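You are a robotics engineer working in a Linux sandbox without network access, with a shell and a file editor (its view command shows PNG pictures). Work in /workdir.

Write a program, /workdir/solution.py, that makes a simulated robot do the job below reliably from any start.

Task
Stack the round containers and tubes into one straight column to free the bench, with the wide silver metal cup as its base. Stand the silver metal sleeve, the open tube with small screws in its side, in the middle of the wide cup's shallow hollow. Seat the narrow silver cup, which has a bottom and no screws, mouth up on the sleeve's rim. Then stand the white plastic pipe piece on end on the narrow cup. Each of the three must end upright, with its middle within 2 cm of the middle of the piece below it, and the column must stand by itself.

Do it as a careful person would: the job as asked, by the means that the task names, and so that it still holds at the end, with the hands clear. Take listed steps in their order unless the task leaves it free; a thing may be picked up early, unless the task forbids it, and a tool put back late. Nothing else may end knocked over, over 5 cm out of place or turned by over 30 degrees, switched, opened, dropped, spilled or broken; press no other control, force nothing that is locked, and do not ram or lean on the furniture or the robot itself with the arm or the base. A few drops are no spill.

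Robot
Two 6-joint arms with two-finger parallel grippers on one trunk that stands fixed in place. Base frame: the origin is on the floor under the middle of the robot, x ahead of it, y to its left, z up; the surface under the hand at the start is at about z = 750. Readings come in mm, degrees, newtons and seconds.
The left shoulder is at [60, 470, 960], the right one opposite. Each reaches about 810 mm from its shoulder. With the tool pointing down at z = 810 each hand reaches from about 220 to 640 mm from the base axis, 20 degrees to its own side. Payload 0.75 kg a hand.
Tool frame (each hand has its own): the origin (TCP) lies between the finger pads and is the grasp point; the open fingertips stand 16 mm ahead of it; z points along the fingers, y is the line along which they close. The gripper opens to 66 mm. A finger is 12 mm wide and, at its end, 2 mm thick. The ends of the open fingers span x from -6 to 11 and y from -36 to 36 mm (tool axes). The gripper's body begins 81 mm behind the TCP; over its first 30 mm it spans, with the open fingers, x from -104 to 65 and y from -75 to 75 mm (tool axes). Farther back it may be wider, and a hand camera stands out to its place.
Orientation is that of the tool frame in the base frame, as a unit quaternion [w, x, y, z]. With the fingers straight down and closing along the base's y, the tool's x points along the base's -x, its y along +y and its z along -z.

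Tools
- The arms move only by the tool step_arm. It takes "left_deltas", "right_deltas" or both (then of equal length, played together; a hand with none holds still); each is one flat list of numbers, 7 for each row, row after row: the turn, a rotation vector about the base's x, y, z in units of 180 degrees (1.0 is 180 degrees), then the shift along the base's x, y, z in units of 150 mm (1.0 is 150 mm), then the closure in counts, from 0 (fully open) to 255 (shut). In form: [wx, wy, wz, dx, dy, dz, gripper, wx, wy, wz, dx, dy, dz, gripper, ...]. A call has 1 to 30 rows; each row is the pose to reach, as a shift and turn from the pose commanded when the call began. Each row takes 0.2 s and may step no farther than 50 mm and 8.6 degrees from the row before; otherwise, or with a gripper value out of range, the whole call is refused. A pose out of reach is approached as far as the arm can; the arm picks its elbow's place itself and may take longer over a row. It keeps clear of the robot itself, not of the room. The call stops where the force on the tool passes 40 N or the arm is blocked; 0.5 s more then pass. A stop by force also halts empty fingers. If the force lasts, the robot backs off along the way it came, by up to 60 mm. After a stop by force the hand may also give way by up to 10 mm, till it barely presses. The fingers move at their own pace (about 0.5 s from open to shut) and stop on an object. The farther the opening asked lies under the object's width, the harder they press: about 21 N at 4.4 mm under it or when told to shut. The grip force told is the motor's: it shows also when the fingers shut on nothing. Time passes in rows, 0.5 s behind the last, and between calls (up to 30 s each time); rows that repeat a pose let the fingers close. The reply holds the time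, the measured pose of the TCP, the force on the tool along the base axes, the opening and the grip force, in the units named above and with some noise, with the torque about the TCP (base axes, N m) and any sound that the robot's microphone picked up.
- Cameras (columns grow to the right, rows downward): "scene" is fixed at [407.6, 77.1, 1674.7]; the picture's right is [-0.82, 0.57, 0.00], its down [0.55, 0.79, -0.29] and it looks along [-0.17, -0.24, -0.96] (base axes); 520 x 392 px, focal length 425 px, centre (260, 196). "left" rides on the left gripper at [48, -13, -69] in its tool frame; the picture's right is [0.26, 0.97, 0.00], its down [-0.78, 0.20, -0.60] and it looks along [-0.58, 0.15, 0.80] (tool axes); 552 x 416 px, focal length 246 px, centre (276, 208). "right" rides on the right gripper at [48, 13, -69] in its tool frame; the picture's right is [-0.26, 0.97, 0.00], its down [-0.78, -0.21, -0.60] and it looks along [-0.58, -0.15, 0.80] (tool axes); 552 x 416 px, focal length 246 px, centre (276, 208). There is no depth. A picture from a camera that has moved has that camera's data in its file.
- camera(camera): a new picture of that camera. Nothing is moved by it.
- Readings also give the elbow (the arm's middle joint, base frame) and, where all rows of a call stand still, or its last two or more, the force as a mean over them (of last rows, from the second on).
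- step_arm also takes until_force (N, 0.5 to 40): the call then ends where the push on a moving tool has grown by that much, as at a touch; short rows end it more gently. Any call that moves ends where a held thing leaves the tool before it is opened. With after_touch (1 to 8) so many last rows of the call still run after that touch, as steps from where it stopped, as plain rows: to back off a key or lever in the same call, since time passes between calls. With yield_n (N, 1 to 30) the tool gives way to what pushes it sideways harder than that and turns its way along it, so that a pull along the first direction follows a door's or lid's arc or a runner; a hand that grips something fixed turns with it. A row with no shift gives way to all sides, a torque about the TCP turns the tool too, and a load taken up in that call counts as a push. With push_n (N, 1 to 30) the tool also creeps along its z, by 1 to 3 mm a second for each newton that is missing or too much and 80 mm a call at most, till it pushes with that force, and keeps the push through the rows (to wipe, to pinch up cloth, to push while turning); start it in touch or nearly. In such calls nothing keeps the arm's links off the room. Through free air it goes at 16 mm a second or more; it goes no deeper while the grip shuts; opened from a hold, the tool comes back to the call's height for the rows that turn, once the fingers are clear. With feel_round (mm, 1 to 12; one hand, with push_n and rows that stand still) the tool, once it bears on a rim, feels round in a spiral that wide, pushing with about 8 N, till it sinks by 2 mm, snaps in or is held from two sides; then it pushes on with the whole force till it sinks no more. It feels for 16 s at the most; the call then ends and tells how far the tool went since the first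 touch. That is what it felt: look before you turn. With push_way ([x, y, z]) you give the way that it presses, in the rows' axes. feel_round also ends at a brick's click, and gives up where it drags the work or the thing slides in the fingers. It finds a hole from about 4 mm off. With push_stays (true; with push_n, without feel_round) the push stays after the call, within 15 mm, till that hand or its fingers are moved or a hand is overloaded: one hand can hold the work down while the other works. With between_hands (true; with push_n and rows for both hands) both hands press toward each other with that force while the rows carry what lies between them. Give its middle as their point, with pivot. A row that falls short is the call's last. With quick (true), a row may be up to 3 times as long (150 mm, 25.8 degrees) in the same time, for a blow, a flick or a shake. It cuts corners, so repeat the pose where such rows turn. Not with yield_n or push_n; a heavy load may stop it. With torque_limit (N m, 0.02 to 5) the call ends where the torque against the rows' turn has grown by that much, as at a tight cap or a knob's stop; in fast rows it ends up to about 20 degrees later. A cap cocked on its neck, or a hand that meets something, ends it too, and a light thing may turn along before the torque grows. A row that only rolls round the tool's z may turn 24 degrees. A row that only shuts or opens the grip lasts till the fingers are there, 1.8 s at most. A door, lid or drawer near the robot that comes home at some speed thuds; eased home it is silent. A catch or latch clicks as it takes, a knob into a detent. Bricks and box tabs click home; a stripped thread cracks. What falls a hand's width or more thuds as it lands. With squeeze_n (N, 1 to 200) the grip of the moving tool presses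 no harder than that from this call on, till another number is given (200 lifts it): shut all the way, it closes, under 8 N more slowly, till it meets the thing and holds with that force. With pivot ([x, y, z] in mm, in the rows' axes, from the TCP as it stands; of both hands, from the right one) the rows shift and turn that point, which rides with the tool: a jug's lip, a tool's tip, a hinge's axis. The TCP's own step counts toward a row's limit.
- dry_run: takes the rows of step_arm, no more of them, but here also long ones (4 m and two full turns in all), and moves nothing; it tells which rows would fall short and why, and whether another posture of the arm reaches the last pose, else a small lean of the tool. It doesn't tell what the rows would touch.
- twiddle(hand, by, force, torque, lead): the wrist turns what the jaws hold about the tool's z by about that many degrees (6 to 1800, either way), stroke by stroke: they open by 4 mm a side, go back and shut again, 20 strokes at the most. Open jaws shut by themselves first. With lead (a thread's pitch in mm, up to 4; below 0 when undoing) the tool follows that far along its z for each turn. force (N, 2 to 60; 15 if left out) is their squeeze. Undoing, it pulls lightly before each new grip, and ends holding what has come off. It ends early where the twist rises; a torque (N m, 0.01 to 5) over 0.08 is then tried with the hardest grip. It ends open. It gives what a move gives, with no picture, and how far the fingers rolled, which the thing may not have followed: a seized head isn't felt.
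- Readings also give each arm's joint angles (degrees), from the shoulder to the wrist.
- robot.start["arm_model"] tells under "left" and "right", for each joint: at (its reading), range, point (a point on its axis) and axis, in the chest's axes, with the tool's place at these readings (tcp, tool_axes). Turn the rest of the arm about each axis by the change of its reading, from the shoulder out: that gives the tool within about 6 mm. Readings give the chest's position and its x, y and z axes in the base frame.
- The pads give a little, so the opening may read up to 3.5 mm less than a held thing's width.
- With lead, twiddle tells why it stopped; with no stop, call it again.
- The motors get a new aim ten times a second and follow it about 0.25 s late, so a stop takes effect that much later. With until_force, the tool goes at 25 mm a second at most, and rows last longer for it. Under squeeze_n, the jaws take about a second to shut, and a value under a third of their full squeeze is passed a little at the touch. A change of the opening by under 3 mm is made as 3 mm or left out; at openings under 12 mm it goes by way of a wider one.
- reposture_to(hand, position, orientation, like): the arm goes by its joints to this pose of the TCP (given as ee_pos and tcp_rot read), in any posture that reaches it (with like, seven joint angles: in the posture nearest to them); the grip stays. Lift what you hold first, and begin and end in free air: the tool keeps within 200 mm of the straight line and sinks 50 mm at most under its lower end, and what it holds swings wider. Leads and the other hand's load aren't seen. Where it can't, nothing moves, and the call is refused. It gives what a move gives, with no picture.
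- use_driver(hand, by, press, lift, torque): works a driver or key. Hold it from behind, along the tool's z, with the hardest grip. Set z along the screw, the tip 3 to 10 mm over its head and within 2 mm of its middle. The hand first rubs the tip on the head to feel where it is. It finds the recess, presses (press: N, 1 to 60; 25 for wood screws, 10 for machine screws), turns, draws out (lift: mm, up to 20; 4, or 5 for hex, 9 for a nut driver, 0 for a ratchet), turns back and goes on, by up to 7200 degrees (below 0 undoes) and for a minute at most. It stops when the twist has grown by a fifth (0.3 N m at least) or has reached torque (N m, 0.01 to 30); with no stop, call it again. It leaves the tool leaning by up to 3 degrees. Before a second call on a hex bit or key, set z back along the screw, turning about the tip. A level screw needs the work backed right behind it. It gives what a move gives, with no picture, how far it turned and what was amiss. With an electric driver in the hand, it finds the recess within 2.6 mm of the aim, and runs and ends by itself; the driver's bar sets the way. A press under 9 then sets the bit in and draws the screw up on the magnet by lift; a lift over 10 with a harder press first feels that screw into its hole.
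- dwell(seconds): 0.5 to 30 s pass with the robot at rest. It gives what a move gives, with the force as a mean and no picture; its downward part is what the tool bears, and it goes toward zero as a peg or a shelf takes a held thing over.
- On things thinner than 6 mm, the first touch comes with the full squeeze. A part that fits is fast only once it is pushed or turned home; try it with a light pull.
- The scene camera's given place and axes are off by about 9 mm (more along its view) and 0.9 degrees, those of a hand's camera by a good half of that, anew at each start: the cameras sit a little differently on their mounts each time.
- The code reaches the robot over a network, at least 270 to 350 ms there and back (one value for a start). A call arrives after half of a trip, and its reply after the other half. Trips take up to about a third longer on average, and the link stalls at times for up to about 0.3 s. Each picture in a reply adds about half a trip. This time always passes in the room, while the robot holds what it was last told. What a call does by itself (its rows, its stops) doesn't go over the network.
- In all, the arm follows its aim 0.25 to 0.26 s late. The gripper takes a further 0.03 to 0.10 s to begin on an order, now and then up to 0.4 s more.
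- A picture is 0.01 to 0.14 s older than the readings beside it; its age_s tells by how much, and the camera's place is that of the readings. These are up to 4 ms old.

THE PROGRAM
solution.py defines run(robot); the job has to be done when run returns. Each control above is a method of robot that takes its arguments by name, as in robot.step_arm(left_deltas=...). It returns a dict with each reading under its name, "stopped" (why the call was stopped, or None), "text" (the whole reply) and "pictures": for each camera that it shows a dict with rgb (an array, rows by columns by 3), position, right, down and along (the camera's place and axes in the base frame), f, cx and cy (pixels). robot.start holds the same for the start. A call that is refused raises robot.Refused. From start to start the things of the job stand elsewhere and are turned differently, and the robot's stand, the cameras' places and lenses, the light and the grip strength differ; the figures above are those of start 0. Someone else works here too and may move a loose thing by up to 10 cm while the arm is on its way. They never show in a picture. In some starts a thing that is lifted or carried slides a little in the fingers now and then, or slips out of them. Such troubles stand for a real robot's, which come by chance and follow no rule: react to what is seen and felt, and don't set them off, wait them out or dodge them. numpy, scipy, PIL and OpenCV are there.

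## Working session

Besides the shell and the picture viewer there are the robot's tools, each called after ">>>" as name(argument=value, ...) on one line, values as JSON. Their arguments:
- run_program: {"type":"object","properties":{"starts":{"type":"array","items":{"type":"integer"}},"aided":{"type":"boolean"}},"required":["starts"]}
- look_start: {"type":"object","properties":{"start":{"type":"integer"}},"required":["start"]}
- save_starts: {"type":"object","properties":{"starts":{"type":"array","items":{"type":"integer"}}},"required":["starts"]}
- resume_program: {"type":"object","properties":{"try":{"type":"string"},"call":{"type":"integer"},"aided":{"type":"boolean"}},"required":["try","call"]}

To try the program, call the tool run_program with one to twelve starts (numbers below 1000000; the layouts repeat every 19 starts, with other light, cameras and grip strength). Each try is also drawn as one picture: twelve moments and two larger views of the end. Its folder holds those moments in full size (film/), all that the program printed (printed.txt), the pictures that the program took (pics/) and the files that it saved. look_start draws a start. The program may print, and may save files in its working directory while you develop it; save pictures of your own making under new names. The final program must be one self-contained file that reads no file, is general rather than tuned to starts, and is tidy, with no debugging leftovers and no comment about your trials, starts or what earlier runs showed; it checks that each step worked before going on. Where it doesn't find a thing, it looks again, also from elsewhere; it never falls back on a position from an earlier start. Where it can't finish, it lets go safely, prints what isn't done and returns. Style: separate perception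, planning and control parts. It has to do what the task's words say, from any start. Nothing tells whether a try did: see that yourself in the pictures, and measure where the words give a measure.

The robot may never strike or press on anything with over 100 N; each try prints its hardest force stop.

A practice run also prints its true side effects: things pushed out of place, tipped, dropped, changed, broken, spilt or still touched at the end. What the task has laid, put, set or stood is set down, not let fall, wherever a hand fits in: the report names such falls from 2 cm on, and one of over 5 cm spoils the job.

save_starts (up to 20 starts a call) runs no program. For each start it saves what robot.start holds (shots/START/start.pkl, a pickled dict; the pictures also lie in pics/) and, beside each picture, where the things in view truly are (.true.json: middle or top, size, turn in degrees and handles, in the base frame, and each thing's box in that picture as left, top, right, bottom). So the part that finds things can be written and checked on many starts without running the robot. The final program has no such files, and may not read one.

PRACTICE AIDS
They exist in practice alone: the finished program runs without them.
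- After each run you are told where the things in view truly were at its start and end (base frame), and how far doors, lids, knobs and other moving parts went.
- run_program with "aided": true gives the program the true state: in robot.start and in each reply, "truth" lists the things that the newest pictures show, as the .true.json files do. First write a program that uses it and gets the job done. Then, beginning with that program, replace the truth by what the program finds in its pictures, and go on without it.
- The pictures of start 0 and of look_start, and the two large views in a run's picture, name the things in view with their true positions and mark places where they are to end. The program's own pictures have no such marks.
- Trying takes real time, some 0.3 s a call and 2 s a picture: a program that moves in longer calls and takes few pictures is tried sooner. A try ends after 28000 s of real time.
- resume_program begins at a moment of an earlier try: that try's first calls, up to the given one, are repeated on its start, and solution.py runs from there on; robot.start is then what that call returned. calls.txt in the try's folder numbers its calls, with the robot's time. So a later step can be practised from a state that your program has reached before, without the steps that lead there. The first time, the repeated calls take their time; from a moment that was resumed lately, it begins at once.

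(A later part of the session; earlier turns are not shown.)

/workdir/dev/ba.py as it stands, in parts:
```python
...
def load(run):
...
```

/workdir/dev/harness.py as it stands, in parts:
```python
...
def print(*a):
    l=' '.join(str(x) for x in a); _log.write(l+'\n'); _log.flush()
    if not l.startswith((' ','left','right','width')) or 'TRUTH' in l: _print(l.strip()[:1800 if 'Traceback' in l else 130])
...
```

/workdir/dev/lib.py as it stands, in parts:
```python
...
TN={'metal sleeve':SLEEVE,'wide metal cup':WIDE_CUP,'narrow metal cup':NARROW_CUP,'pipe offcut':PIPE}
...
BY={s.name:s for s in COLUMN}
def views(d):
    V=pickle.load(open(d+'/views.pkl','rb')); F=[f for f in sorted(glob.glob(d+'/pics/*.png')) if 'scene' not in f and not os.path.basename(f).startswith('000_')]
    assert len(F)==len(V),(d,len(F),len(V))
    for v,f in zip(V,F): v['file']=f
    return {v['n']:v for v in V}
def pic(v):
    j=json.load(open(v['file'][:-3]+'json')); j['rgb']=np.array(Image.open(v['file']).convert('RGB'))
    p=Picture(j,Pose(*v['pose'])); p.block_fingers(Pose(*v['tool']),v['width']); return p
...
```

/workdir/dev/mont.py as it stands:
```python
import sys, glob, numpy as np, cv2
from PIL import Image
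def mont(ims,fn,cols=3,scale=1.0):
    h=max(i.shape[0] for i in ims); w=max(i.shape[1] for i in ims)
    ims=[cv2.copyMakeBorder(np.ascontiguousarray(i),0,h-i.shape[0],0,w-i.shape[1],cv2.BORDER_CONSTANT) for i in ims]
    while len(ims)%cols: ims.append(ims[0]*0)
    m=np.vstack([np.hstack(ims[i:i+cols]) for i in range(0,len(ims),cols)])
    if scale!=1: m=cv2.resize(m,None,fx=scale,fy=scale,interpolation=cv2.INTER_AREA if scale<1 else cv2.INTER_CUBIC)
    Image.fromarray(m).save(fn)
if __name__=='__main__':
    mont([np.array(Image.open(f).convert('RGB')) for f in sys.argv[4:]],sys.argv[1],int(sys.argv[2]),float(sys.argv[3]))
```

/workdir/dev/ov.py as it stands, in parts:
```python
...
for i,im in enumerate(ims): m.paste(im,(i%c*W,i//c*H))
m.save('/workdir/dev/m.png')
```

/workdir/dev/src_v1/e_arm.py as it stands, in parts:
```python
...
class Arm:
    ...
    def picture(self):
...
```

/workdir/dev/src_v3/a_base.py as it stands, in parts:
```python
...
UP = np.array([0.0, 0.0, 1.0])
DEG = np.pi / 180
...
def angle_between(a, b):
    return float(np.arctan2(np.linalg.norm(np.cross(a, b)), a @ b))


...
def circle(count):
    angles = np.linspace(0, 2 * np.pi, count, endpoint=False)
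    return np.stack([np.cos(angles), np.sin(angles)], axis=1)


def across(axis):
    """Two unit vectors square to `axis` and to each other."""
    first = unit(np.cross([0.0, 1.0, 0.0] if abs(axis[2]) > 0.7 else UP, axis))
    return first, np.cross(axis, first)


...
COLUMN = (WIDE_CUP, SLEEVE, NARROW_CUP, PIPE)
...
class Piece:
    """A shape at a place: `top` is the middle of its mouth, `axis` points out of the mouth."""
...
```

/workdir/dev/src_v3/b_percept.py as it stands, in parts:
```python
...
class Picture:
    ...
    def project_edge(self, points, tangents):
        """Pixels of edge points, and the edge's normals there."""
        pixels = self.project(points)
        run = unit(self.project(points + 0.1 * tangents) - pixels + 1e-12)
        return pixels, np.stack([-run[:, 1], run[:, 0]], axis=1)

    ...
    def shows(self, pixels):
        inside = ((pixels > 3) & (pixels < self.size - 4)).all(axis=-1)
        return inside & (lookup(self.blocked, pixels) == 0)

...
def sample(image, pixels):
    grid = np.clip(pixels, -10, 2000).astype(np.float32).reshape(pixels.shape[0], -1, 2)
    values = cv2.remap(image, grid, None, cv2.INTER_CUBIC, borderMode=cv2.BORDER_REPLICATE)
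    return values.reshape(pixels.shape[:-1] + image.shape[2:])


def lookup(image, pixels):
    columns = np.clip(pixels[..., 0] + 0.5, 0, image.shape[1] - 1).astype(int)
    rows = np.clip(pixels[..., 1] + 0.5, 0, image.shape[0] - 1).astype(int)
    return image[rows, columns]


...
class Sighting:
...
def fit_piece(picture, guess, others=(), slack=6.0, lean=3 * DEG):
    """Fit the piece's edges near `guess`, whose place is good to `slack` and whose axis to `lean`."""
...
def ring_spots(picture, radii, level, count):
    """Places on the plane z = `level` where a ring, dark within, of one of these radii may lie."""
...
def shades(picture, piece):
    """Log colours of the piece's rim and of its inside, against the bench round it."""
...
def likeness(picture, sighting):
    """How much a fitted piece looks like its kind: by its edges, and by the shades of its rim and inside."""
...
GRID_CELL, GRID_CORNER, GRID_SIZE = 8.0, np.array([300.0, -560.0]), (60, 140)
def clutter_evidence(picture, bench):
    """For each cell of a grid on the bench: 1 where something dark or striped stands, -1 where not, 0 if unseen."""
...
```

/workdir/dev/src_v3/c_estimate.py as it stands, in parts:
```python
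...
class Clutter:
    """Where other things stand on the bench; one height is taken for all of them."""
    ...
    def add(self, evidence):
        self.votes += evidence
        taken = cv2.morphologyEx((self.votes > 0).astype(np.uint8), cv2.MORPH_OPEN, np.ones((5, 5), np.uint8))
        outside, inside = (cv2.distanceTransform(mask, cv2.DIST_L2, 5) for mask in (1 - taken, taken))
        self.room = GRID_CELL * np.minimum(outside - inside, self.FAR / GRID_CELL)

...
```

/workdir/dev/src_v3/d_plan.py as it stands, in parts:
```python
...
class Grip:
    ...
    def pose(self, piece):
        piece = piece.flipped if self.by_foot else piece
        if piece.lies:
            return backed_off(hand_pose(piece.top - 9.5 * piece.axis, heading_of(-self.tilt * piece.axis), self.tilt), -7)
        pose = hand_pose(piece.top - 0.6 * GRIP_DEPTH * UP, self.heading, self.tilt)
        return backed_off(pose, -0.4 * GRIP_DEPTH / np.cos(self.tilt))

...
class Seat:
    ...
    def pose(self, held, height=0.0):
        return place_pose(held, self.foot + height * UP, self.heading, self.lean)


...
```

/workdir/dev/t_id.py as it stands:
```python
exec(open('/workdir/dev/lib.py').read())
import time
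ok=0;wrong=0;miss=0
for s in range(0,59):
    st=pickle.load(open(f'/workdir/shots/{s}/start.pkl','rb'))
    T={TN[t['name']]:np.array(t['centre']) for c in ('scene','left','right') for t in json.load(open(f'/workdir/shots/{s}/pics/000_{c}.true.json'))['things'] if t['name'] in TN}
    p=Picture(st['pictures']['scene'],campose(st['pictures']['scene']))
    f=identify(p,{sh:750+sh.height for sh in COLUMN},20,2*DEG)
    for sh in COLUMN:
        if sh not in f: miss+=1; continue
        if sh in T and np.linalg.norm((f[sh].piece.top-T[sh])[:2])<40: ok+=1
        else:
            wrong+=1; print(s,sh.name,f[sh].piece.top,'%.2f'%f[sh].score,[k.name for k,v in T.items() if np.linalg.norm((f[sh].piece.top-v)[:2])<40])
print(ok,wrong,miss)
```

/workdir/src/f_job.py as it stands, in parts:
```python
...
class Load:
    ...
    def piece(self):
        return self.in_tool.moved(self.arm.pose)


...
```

View /workdir/runs/020_start8/film.png

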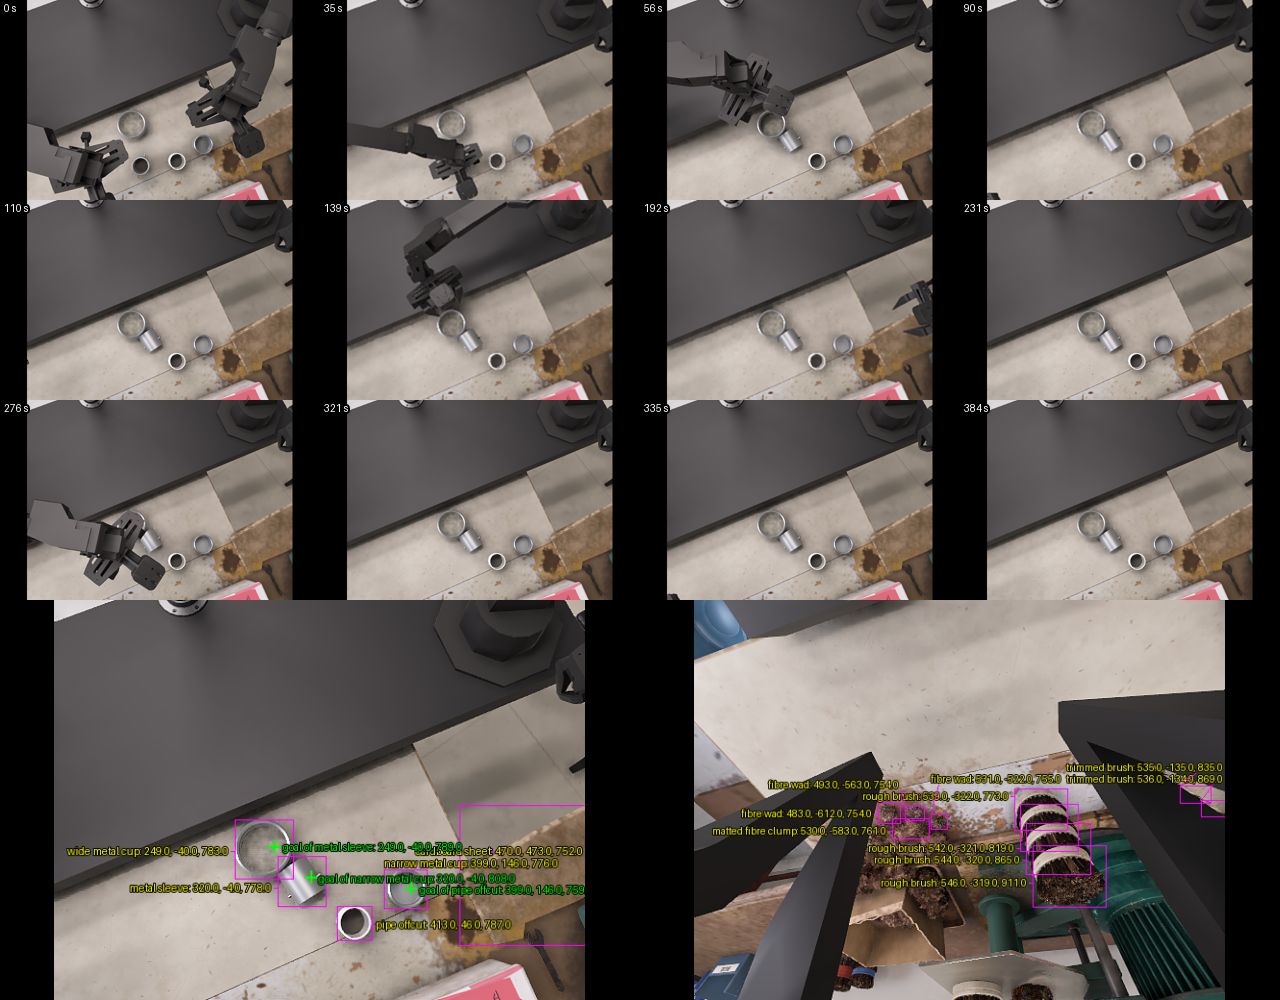

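```bash
cd /workdir && grep -v "settle\|absorb\|slack 1.5\|find_fallen\|identify" runs/020_start1/log.txt | awk '/\[140\]|\[152\]/{c++} c>=1' | grep -n "width\|seat\|lower\|Looking\|TRUTH\|^right\|^left" | cut -c1-120 | head -60; python - <<'EOF'
import pickle
V=pickle.load(open('/workdir/runs/020_start1/views.pkl','rb'))
for v in V:
    for t in v['truth']:
        if t['name'] in('metal sleeve',):
            k=(t['centre'],t['tilt'])
            if not v['held'] and v['n']>90: print(v['n'],k,end='; ') if k!=globals().get(t['name']) else 0
            globals()[t['name']]=k
print(V[-1]['truth'][0])
EOF
```

```text
96 ([438.0, -202.0, 778.0], 90); 99 ([440.0, -202.0, 778.0], 90); 468 ([439.0, -202.0, 781.0], 0); {'name': 'metal sleeve', 'centre': [439.0, -202.0, 781.0], 'size': [56.0, 55.0, 62.0], 'yaw': -91.0, 'tilt': 0, 'foot_top_z': [750.0, 812.0]}
```

```bash
cd /workdir && grep -v "settle\|absorb\|slack 1.5\|find_fallen\|identify" runs/020_start1/log.txt | tail -n +60 | grep "width\|seat\|lower\|Looking\|TRUTH\|^right\|^left" | cut -c1-100 | uniq | head -70; tail -22 runs/020_start1/log.txt | grep -v "slack 1.5"| cut -c1-170
```

```text
Looking again: the wide cup is not where it was.
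Looking again: the sleeve is not where it was.
left 14.999999999999998 -29.062959900551547 False 8.097241277741084 None 2.665908822623889
left 14.999999999999998 -29.071818615248112 False 8.097273067828542 None 2.665908822623889
width 60.4 held [-0.09  0.   -4.83] [-0.26 -0.   -0.96]
   seat [300.   -50.   750.95] -55.22555843296768 0.0
   lower [-0.38 -0.91 -0.08] [0.1  0.45] [-4.3  8.2  3.3]
Looking again: the sleeve is not where it was.
Looking again: no hand can take the sleeve where it is.
Looking again: the sleeve is not where it was.
right -29.999999999999996 0.0 False 5.220885110723244 None 0.0
right -29.999999999999996 0.0 False 5.22800523221433 None 0.0
Looking again: the right arm was stopped (stopped in row 4 (right hand): the force on the tool passe
right -29.999999999999996 0.0 False 5.229202024106829 None 0.0
right -29.999999999999996 0.0 False 5.230153501081424 None 0.0
Looking again: the right arm was stopped (stopped in row 5 (right hand): the force on the tool passe
right -29.999999999999996 0.0 False 5.235404768435248 None 0.0
right -29.999999999999996 0.0 False 5.237832326729574 None 0.0
Looking again: the right arm was stopped (stopped in row 6 (right hand): the force on the tool passe
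right -37.0 0.0 False 5.201991197326118 None 0.0
right -37.0 0.0 False 5.20209362226165 None 0.0
Looking again: the right arm was stopped (stopped in row 4 (right hand): the force on the tool passe
right -37.0 0.0 False 5.20214184442344 None 0.0
right -37.0 0.0 False 5.20220190626302 None 0.0
Looking again: the right arm was stopped (stopped in row 2 (right hand): the force on the tool passe
right -37.0 0.0 False 5.20203989656716 None 0.0
right -37.0 0.0 False 5.202091477903068 None 0.0
Looking again: the right arm was stopped (stopped in row 3 (right hand): the force on the tool passe
right -37.0 0.0 False 5.2019996859803825 None 0.0
right -37.0 0.0 False 5.202013633074781 None 0.0
Looking again: the right arm was stopped (stopped in row 3 (right hand): the force on the tool passe
right -37.0 0.0 False 5.201965329718416 None 0.0
right -37.0 0.0 False 5.201972224170232 None 0.0
width 54.8 held [-3.06 -0.    3.28] [-0.8  0.  -0.6]
   seat [ 433.72 -202.95  751.55] 65.5759873850232 0.0
   lower [1.23 1.64 1.69] [-1.38 -0.78] [-9.8 -5.3  8.3]
   lower [1.61 1.69 2.1 ] [-0.5  -0.07] [-10.9  -3.1   9.2]
   lower [2.57 1.39 2.17] [-0.5  -0.17] [-1.8  2.2  9.2]
   lower [1.23 1.64 1.69] [-1.38 -0.78] [-9.8 -5.3  8.3]
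   lower [1.61 1.69 2.1 ] [-0.5  -0.07] [-10.9  -3.1   9.2]
   lower [2.57 1.39 2.17] [-0.5  -0.17] [-1.8  2.2  9.2]
   [468] fit sleeve d=153 slack 8.8 top [ 435.02 -200.44  815.66] shift [-1.27  1.11  2.11] axis [-0.12  0.56 57.29] m0.79 b0.60 seen1.00
      absorb sleeve True [-1.26  1.11  2.11] [-0.56 -0.12] chi2 4.4 -> [ 434.53 -201.06  813.63]
Not done: the sleeve does not stand in the middle of the wide cup.
Not done: the narrow cup does not stand in the middle of the sleeve.
Not done: the pipe piece does not stand in the middle of the narrow cup.
calls 469 clock 1336.6 cpu 469
```

```bash
cd /workdir && export OMP_NUM_THREADS=1 OPENBLAS_NUM_THREADS=1; cat > dev/ds_id.py <<'EOF'
exec(open('/workdir/dev/lib.py').read())
import re
part=int(sys.argv[1]); out=[]
dirs=[d for d in sorted(glob.glob('/workdir/runs/0*')) if os.path.basename(d)[:3] in ('018','019','020')]
for d in dirs[part::2]:
    V=views(d); log=open(d+'/log.txt').read()
    ns=sorted({int(x) for x in re.findall(r'\[(\d+)\] (?:identify|find_fallen)',log)}&set(V))
    if len(ns)>26: ns=[ns[int(i)] for i in np.linspace(0,len(ns)-1,26)]
    for n in ns:
        v=V[n]; p=pic(v); T={TN[t['name']]:t for t in v['truth'] if t['name'] in TN}
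        for shape in COLUMN:
            level=v['bench']+shape.height
            for spot in ring_spots(p,shape.bore*np.array([.93,1,1.07]),level,6):
                s=fit_piece(p,Piece(shape,spot,UP),[],10.,3*DEG)
                if s and s.seen>0.45 and s.mouth>0.3 and s.score>0.45:
                    eye=p.pose.p; lab=None
                    for sh,t in T.items():
                        top=np.array(t['centre'])+[0,0,sh.height/2]
                        if t['tilt']<10 and angle_between(top-eye,s.piece.top-eye)<(22/np.linalg.norm(top-eye)+0.05): lab=(sh.name,top[2]-750-sh.height>15)
                    out.append(dict(d=d,n=n,shape=shape.name,top=s.piece.top,axis=s.piece.axis,mouth=s.mouth,body=s.body,seen=s.seen,score=s.score,level=level,lab=lab))
pickle.dump(out,open(f'/workdir/dev/ds_id{part}.pkl','wb')); print(len(out))
EOF
(python dev/ds_id.py 0 & python dev/ds_id.py 1; wait); sed -i 's/{sh:750+sh.height for sh in COLUMN}/[(sh,750+sh.height) for sh in COLUMN]/' dev/t_id.py; python dev/t_id.py
```

```text
827
1157
215 0 21
```

```bash
cd /workdir && export OMP_NUM_THREADS=1 OPENBLAS_NUM_THREADS=1; cat > dev/ds_feat.py <<'EOF'
exec(open('/workdir/dev/lib.py').read())
D=sum((pickle.load(open(f'/workdir/dev/ds_id{i}.pkl','rb')) for i in (0,1)),[])
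def wall(picture,piece):
    u,v=across(piece.axis); eye=picture.pose.p-piece.middle
    ring=circle(48)@[u,v]; ring=ring[ring@eye>piece.shape.radius+0.3*np.linalg.norm(eye-(eye@piece.axis)*piece.axis)]
    pts=(piece.top+piece.shape.radius*ring[:,None]-np.linspace(.15,.85,12)[:,None]*piece.shape.height*piece.axis).reshape(-1,3)
    if not len(pts): return np.nan,np.nan,0
    px,nm=picture.project_edge(pts,np.tile(piece.axis,(len(pts),1))); sh=picture.shows(px)
    if sh.sum()<12: return np.nan,np.nan,0
    px,nm=px[sh],nm[sh]; sl=sample(picture.slope,px); ax=np.abs(sl[:,0]*nm[:,1]-sl[:,1]*nm[:,0])
    c=np.log(lookup(picture.rgb,px)); 
    return np.mean(ax**2/(ax**2+picture.grain**2)), np.percentile(c[:,0]-c[:,2],75)-np.median(np.log(picture.rgb[::8,::8,0]/picture.rgb[::8,::8,2])),sh.sum()
last=None
for r in D:
    if (r['d'],r['n'])!=last:
        if not last or last[0]!=r['d']: V=views(r['d'])
        last=(r['d'],r['n']); p=pic(V[r['n']])
    pc=Piece(BY[r['shape']],r['top'],r['axis']); r['rough'],r['red'],r['cnt']=wall(p,pc)
    rim,ins=shades(p,pc); r['bright']=np.median(rim.mean(1)); r['dark']=-np.median(ins.mean(1)); r['blue']=np.median(ins[:,2]-ins[:,0])
    r['dist']=np.linalg.norm(pc.top-p.pose.p); r['slant']=np.degrees(np.arccos((p.pose.p[2]-pc.top[2])/r['dist']))
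    r['like']=likeness(p,Sighting(pc,None,r['mouth'],r['body'],r['seen']))
    r['kind']='false' if r['lab'] is None else 'stacked' if r['lab'][1] else 'ok' if r['lab'][0]==r['shape'] else 'wrong'
pickle.dump(D,open('/workdir/dev/ds_feat.pkl','wb'))
EOF
python dev/ds_feat.py; cat > /tmp/a.py <<'EOF'
import pickle,numpy as np
np.set_printoptions(suppress=True,precision=2,linewidth=200)
D=pickle.load(open('/workdir/dev/ds_feat.pkl','rb'))
q=[1,5,25,50,75,95,99]
for k in ('ok','wrong','false'):
    R=[r for r in D if r['kind']==k]; print(k,len(R),'pass',sum(r['seen']>.55 and r['mouth']>.6 and r['score']>.58 for r in R))
    for f in ('rough','red','mouth','body'): print('   ',f,np.nanpercentile([r[f] for r in R],q),np.isnan([r[f] for r in R]).sum())
for s in ('wide cup','sleeve','narrow cup','pipe piece'):
    R=[r for r in D if r['kind']=='ok' and r['shape']==s]; print(s,len(R))
    for f in ('mouth','body','bright','dark','blue','red','rough'): print('   ',f,np.nanpercentile([r[f] for r in R],q))
EOF
python /tmp/a.py
```

```text
ok 573 pass 519
    rough [0.01 0.01 0.05 0.11 0.19 0.4  0.51] 22
    red [-0.1  -0.09 -0.06 -0.03 -0.01  0.02  0.05] 22
    mouth [0.54 0.59 0.77 0.91 0.98 1.03 1.07] 0
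    body [0.39 0.43 0.63 0.7  0.79 0.9  0.93] 0
wrong 868 pass 641
    rough [0.01 0.01 0.03 0.12 0.21 0.41 0.5 ] 34
    red [-0.1  -0.08 -0.06 -0.03  0.    0.05  0.08] 34
    mouth [0.37 0.48 0.69 0.87 0.97 1.03 1.08] 0
    body [0.17 0.28 0.42 0.5  0.59 0.68 0.78] 0
false 526 pass 69
    rough [0.15 0.28 0.47 0.57 0.62 0.69 0.73] 0
    red [-0.04  0.    0.14  0.29  0.51  0.65  0.76] 0
    mouth [0.47 0.52 0.63 0.68 0.75 0.86 0.89] 0
    body [0.16 0.22 0.29 0.34 0.4  0.49 0.59] 0
wide cup 199
    mouth [0.53 0.56 0.69 0.85 0.94 0.98 1.01]
    body [0.33 0.41 0.53 0.63 0.73 0.84 0.87]
    bright [-0.53 -0.47 -0.34 -0.19 -0.04  0.07  0.26]
    dark [0.15 0.23 0.42 0.55 0.79 1.09 1.28]
    blue [-0.07 -0.04 -0.    0.07  0.09  0.14  0.18]
    red [-0.1  -0.09 -0.06 -0.04 -0.01  0.01  0.02]
    rough [0.05 0.07 0.12 0.18 0.25 0.41 0.51]
sleeve 77
    mouth [0.87 0.93 0.97 0.99 1.   1.02 1.04]
    body [0.55 0.59 0.65 0.69 0.74 0.81 0.85]
    bright [-0.4  -0.38 -0.3  -0.25 -0.2  -0.08 -0.03]
    dark [0.56 0.59 0.89 1.02 1.13 1.29 1.42]
    blue [-0.03 -0.02  0.01  0.04  0.08  0.2   0.21]
    red [-0.09 -0.08 -0.06 -0.04 -0.02  0.01  0.02]
    rough [0.02 0.03 0.05 0.07 0.09 0.13 0.16]
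narrow cup 146
    mouth [0.58 0.73 0.82 0.92 0.97 1.03 1.06]
    body [0.43 0.57 0.64 0.68 0.75 0.84 0.86]
    bright [-0.37 -0.25 -0.08  0.02  0.1   0.29  0.32]
    dark [0.3  0.33 0.62 0.74 0.86 1.2  1.43]
    blue [0.07 0.1  0.13 0.15 0.16 0.22 0.23]
    red [-0.1  -0.07 -0.04 -0.01  0.01  0.04  0.08]
    rough [0.02 0.05 0.1  0.14 0.23 0.42 0.51]
pipe piece 151
    mouth [0.58 0.63 0.71 0.91 0.99 1.06 1.11]
    body [0.6  0.65 0.75 0.82 0.89 0.93 0.96]
    bright [-0.19  0.11  0.24  0.3   0.37  0.48  0.55]
    dark [-0.18  0.    0.22  0.32  0.41  0.69  1.12]
    blue [0.03 0.05 0.08 0.09 0.11 0.14 0.16]
    red [-0.11 -0.1  -0.06 -0.04 -0.02 -0.    0.01]
    rough [0.01 0.01 0.02 0.03 0.05 0.18 0.28]
```

```bash
cd /workdir && cat > /tmp/a.py <<'EOF'
import pickle,numpy as np,collections
np.set_printoptions(suppress=True,precision=2,linewidth=200)
D=pickle.load(open('/workdir/dev/ds_feat.pkl','rb'))
for r in D: r['odd']=np.nan_to_num(r['rough'])+2*max(np.nan_to_num(r['red']),0)
for th in (.4,.5,.55,.6):
    print(th,[ (k,sum(r['odd']<th and r['seen']>.55 and r['mouth']>.5 and r['score']>.55 for r in D if r['kind']==k)) for k in('ok','false')])
for r in D:
    if r['kind']=='false' and r['odd']<.55 and r['seen']>.55 and r['mouth']>.5 and r['score']>.55: print('F',r['d'][-11:],r['n'],r['shape'],r['top'],*('%s %.2f'%(f,r[f]) for f in('mouth','body','rough','red','dist')))
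G=collections.defaultdict(list)
for r in D:
    if r['kind'] in('ok','wrong') and r['seen']>.55: G[r['d'],r['n'],r['lab'][0]].append(r)
def cue(r):
    white=np.clip((r['bright']-.18)/.15,-1,1); cup=np.clip((.8-r['dark'])/.3,-1,1)/2+np.clip((r['blue']-.055)/.05,-1,1)/2
    return np.nan_to_num({'pipe piece':white,'sleeve':min(-white,-cup),'narrow cup':min(-white,cup),'wide cup':.5}[r['shape']])
def run(wm,wb,wc,wz,show=False):
    bad=0;marg=[];n=0
    for k,R in G.items():
        m=lambda r: wm*r['mouth']+wb*r['body']+wc*cue(r)-wz*((r['top'][2]-r['level'])/(10+.02*r['dist']))**2
        ok=[m(r) for r in R if r['kind']=='ok']; wr=[(m(r),i) for i,r in enumerate(R) if r['kind']=='wrong']
        if ok and wr:
            marg.append(max(ok)-max(wr)[0])
        if wr and (not ok or max(ok)<max(wr)[0]) and max(wr)[0]>.6:
            bad+=1; w=R[max(wr)[1]]
            if show: print(k[0][-11:],k[1],k[2],'->',w['shape'],'%.2f'%max(wr)[0],['%.2f'%x for x in ok],*('%s %.2f'%(f,w[f]) for f in('mouth','body','seen','dist','slant')))
    print((wm,wb,wc,wz),'bad',bad,'of',len(G),np.percentile(marg,[1,5,25,50]))
for w in ((.5,.5,.12,.1),(.3,.7,.12,.1),(.2,.8,.12,.1),(.2,.8,.06,.1),(.3,.7,.06,.1),(.2,.8,.06,.2)): run(*w)
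run(.3,.7,.08,.1,True)
EOF
python /tmp/a.py
```

```text
0.4 [('ok', np.int64(524)), ('false', np.int64(10))]
0.5 [('ok', np.int64(539)), ('false', np.int64(12))]
0.55 [('ok', np.int64(542)), ('false', np.int64(12))]
0.6 [('ok', 543), ('false', np.int64(12))]
F /019_start3 63 narrow cup [539.82 -33.41 799.33] mouth 0.82 body 0.30 rough 0.30 red 0.04 dist 389.19
F /020_start1 17 pipe piece [491.11  39.94 820.02] mouth 0.80 body 0.31 rough 0.25 red 0.06 dist 448.44
F 020_start16 8 sleeve [495.78  72.24 811.59] mouth 0.83 body 0.33 rough 0.23 red 0.06 dist 381.49
F 020_start16 8 narrow cup [505.23  97.64 801.19] mouth 0.91 body 0.35 rough 0.28 red 0.05 dist 410.37
F 020_start16 8 pipe piece [477.08  38.98 825.32] mouth 0.86 body 0.33 rough 0.20 red 0.06 dist 340.99
F /020_start8 57 narrow cup [ 507.06 -287.87  798.17] mouth 0.81 body 0.29 rough 0.34 red -0.09 dist 556.10
F /020_start8 88 sleeve [489.03  21.06 812.02] mouth 0.73 body 0.37 rough 0.27 red 0.03 dist 494.69
F /020_start8 88 narrow cup [499.33 -15.78 800.17] mouth 0.78 body 0.37 rough 0.29 red 0.03 dist 534.70
F /018_start3 46 narrow cup [ 573.43 -223.19  800.06] mouth 0.74 body 0.42 rough 0.43 red -0.02 dist 605.17
F /019_start7 54 pipe piece [ 517.78 -128.81  812.03] mouth 0.80 body 0.38 rough 0.36 red -0.02 dist 374.95
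F 020_start12 54 narrow cup [ 561.37 -287.97  798.26] mouth 0.77 body 0.34 rough 0.38 red 0.02 dist 509.84
F 020_start12 54 pipe piece [ 529.86 -256.1   822.51] mouth 0.77 body 0.38 rough 0.35 red 0.00 dist 458.89
(0.5, 0.5, 0.12, 0.1) bad 51 of 568 [-0.15 -0.1   0.17  0.27]
(0.3, 0.7, 0.12, 0.1) bad 43 of 568 [-0.13 -0.07  0.19  0.31]
(0.2, 0.8, 0.12, 0.1) bad 38 of 568 [-0.12 -0.06  0.2   0.32]
(0.2, 0.8, 0.06, 0.1) bad 23 of 568 [-0.09 -0.01  0.16  0.25]
(0.3, 0.7, 0.06, 0.1) bad 30 of 568 [-0.09 -0.02  0.14  0.24]
(0.2, 0.8, 0.06, 0.2) bad 18 of 568 [-0.08  0.    0.17  0.27]
/018_start6 45 pipe piece -> narrow cup 0.64 ['0.42'] mouth 0.58 body 0.70 seen 0.81 dist 307.66 slant 60.58
/018_start6 65 narrow cup -> pipe piece 0.72 ['0.68'] mouth 0.93 body 0.54 seen 0.75 dist 218.46 slant 34.57
/018_start6 123 wide cup -> sleeve 0.64 ['0.57'] mouth 0.90 body 0.60 seen 0.72 dist 351.43 slant 40.64
/018_start6 176 wide cup -> narrow cup 0.67 ['0.53'] mouth 1.02 body 0.61 seen 0.78 dist 366.85 slant 40.65
/018_start6 186 narrow cup -> pipe piece 0.66 ['0.64'] mouth 0.91 body 0.48 seen 0.68 dist 216.78 slant 34.09
/018_start6 216 wide cup -> narrow cup 0.66 ['0.54'] mouth 0.94 body 0.57 seen 0.75 dist 379.90 slant 40.76
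/018_start6 226 narrow cup -> pipe piece 0.70 ['0.67'] mouth 0.93 body 0.52 seen 0.65 dist 213.78 slant 34.56
/018_start6 234 narrow cup -> pipe piece 0.65 ['0.64'] mouth 0.85 body 0.48 seen 0.64 dist 216.18 slant 33.34
/018_start6 256 wide cup -> sleeve 0.62 ['0.53'] mouth 0.59 body 0.61 seen 0.79 dist 358.81 slant 41.23
/018_start6 264 wide cup -> narrow cup 0.63 ['0.55'] mouth 0.82 body 0.59 seen 0.75 dist 379.35 slant 40.69
/019_start3 17 pipe piece -> narrow cup 0.70 ['0.69'] mouth 0.93 body 0.63 seen 1.00 dist 506.39 slant 71.76
/020_start2 4 narrow cup -> pipe piece 0.73 ['0.69'] mouth 0.97 body 0.58 seen 0.79 dist 256.09 slant 41.44
/020_start2 8 sleeve -> narrow cup 0.77 ['0.73'] mouth 0.98 body 0.60 seen 1.00 dist 190.80 slant 59.86
/020_start2 14 narrow cup -> pipe piece 0.70 ['0.67'] mouth 0.97 body 0.55 seen 0.61 dist 260.10 slant 48.74
/020_start2 18 sleeve -> narrow cup 0.72 ['0.69'] mouth 0.82 body 0.59 seen 1.00 dist 194.43 slant 64.88
/020_start2 24 narrow cup -> pipe piece 0.72 ['0.66'] mouth 0.97 body 0.55 seen 0.61 dist 262.20 slant 48.82
/020_start2 31 sleeve -> narrow cup 0.74 ['0.70'] mouth 0.98 body 0.61 seen 1.00 dist 281.67 slant 59.28
/020_start2 42 sleeve -> narrow cup 0.74 ['0.72'] mouth 0.99 body 0.60 seen 1.00 dist 278.09 slant 57.96
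/020_start2 61 sleeve -> narrow cup 0.77 ['0.70'] mouth 0.97 body 0.60 seen 1.00 dist 188.15 slant 65.44
/020_start2 67 narrow cup -> pipe piece 0.70 ['0.69'] mouth 0.97 body 0.54 seen 0.58 dist 262.23 slant 49.02
/020_start2 72 sleeve -> narrow cup 0.77 ['0.71'] mouth 0.97 body 0.60 seen 1.00 dist 188.82 slant 65.64
/020_start2 89 narrow cup -> pipe piece 0.70 ['0.67'] mouth 0.97 body 0.55 seen 0.62 dist 261.21 slant 48.91
/020_start2 94 sleeve -> narrow cup 0.77 ['0.71'] mouth 0.97 body 0.60 seen 1.00 dist 188.97 slant 65.14
/020_start2 94 wide cup -> narrow cup 0.62 [] mouth 0.75 body 0.49 seen 1.00 dist 520.46 slant 82.04
/020_start2 108 sleeve -> narrow cup 0.75 ['0.71'] mouth 0.98 body 0.61 seen 1.00 dist 280.00 slant 59.10
/020_start2 136 sleeve -> narrow cup 0.74 ['0.69'] mouth 0.98 body 0.60 seen 1.00 dist 279.22 slant 58.56
/020_start2 147 narrow cup -> pipe piece 0.73 ['0.70'] mouth 0.97 body 0.56 seen 0.57 dist 258.71 slant 48.67
/020_start2 154 sleeve -> narrow cup 0.76 ['0.71'] mouth 0.98 body 0.61 seen 1.00 dist 291.21 slant 60.84
/020_start8 79 pipe piece -> narrow cup 0.74 ['0.73'] mouth 0.97 body 0.70 seen 1.00 dist 454.31 slant 71.20
/020_start8 88 pipe piece -> sleeve 0.67 ['0.62'] mouth 0.88 body 0.60 seen 1.00 dist 523.98 slant 75.54
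/020_start8 91 pipe piece -> sleeve 0.65 ['0.59'] mouth 0.97 body 0.57 seen 1.00 dist 577.67 slant 69.63
/018_start3 11 pipe piece -> narrow cup 0.68 ['0.66'] mouth 0.86 body 0.62 seen 1.00 dist 526.67 slant 72.38
/019_start7 13 narrow cup -> sleeve 0.61 [] mouth 0.98 body 0.53 seen 0.60 dist 342.20 slant 48.88
020_start10 55 wide cup -> narrow cup 0.72 [] mouth 0.75 body 0.67 seen 0.76 dist 445.95 slant 63.21
020_start15 40 wide cup -> narrow cup 0.64 ['0.56'] mouth 0.76 body 0.56 seen 1.00 dist 607.53 slant 78.02
/020_start6 58 wide cup -> narrow cup 0.60 ['0.59'] mouth 0.86 body 0.62 seen 1.00 dist 346.14 slant 44.00
(0.3, 0.7, 0.08, 0.1) bad 36 of 568 [-0.08 -0.04  0.15  0.26]
```

```bash
cd /workdir && export OMP_NUM_THREADS=1 OPENBLAS_NUM_THREADS=1; cat > dev/t_clut.py <<'EOF'
exec(open('/workdir/dev/lib.py').read())
import re
ims=[]
for a in sys.argv[1:]:
    d,upto=a.split(':'); d='/workdir/runs/'+d; V=views(d); log=open(d+'/log.txt').read()
    ns=[n for n in sorted({int(x) for x in re.findall(r'\[(\d+)\] (?:identify|find_fallen)',log)}&set(V)) if n<=int(upto)]
    C=Clutter(); T={}
    for n in ns:
        C.add(clutter_evidence(pic(V[n]),V[n]['bench']))
        for t in V[n]['truth']:
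            if 'brush' in t['name'] or t['name'] in TN: T[t['name'],round(t['centre'][2]/15)*('brush' in t['name'])]=t
    im=np.dstack([np.where(C.room<0,255,np.where(C.votes>0,140,0)),np.where(C.votes<0,90,0),np.where(C.room<0,0,60)]).astype(np.uint8)
    im=cv2.resize(im,None,fx=4,fy=4,interpolation=cv2.INTER_NEAREST)
    for t in T.values():
        c=((np.array(t['centre'][:2])-GRID_CORNER)/GRID_CELL+.5)*4; cv2.circle(im,(int(c[1]),int(c[0])),int(t['size'][0]/4),(255,255,255) if 'brush' in t['name'] else (255,255,0),1)
    cv2.putText(im,a+' %d'%len(ns),(4,14),0,.5,(255,255,0)); ims.append(im)
    print([ (t['size']) for t in T.values() if 'brush' in t['name']][:8:3])
mont(ims,'/workdir/dev/m.png',3)
EOF
python dev/t_clut.py 020_start1:46 020_start1:360 020_start8:30 020_start8:120 020_start9:80 020_start15:60
```

```text
[[84.0, 84.0, 34.0], [84.0, 84.0, 34.0], [84.0, 84.0, 46.0]]
[[84.0, 84.0, 34.0], [84.0, 84.0, 34.0], [84.0, 84.0, 46.0]]
[[84.0, 84.0, 34.0], [84.0, 84.0, 46.0], [84.0, 84.0, 34.0]]
[[84.0, 84.0, 34.0], [84.0, 84.0, 46.0], [84.0, 84.0, 34.0]]
[[84.0, 84.0, 34.0], [84.0, 84.0, 34.0], [84.0, 84.0, 46.0]]
[[84.0, 84.0, 34.0], [84.0, 84.0, 34.0], [84.0, 84.0, 46.0]]
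```

```bash
cd /workdir && ls && ls src dev && wc -l src/*.py && cat dev/build.sh
```

```text
__pycache__
dev
pics
runs
shots
solution.py
src
start0
dev:
ba.py
build.sh
calls.py
common.py
crop.png
crop.py
det0.pkl
det30.pkl
ds_feat.pkl
ds_feat.py
ds_id.py
ds_id0.pkl
ds_id1.pkl
ed.py
em.py
fing.py
harness.py
jm.py
jm2.py
jm3.py
jm4.py
jm5.py
jm6.py
left0.png
left1.png
lib.py
list.py
m.png
mont.py
ov.py
prof.py
prof2.py
prof3.py
right0.png
right1.png
scene0.png
scene1.png
slips.py
src_v1
src_v2
src_v3
t_c0.py
t_c1.py
t_clut.py
t_det.py
t_det2.py
t_force.py
t_held.py
t_id.py
t_lay.py
t_mc.py
t_plan.py
t_right.py
t_screw.py
v1.py
x_ease.py
x_entry.py
x_noise.py
x_pipe.py
x_pipe2.py

src:
a_base.py
b_percept.py
c_estimate.py
d_plan.py
e_arm.py
f_job.py
  196 src/a_base.py
  433 src/b_percept.py
  340 src/c_estimate.py
  353 src/d_plan.py
  152 src/e_arm.py
  387 src/f_job.py
 1861 total
#!/bin/bash
# build.sh dev [extra.py] | final
cd /workdir
if [ "$1" = final ]; then cat src/*.py | grep -v '# DEV$' > solution.py; else cat src/*.py $2 dev/harness.py > solution.py; fi
python -m py_compile solution.py && wc -l solution.py
```

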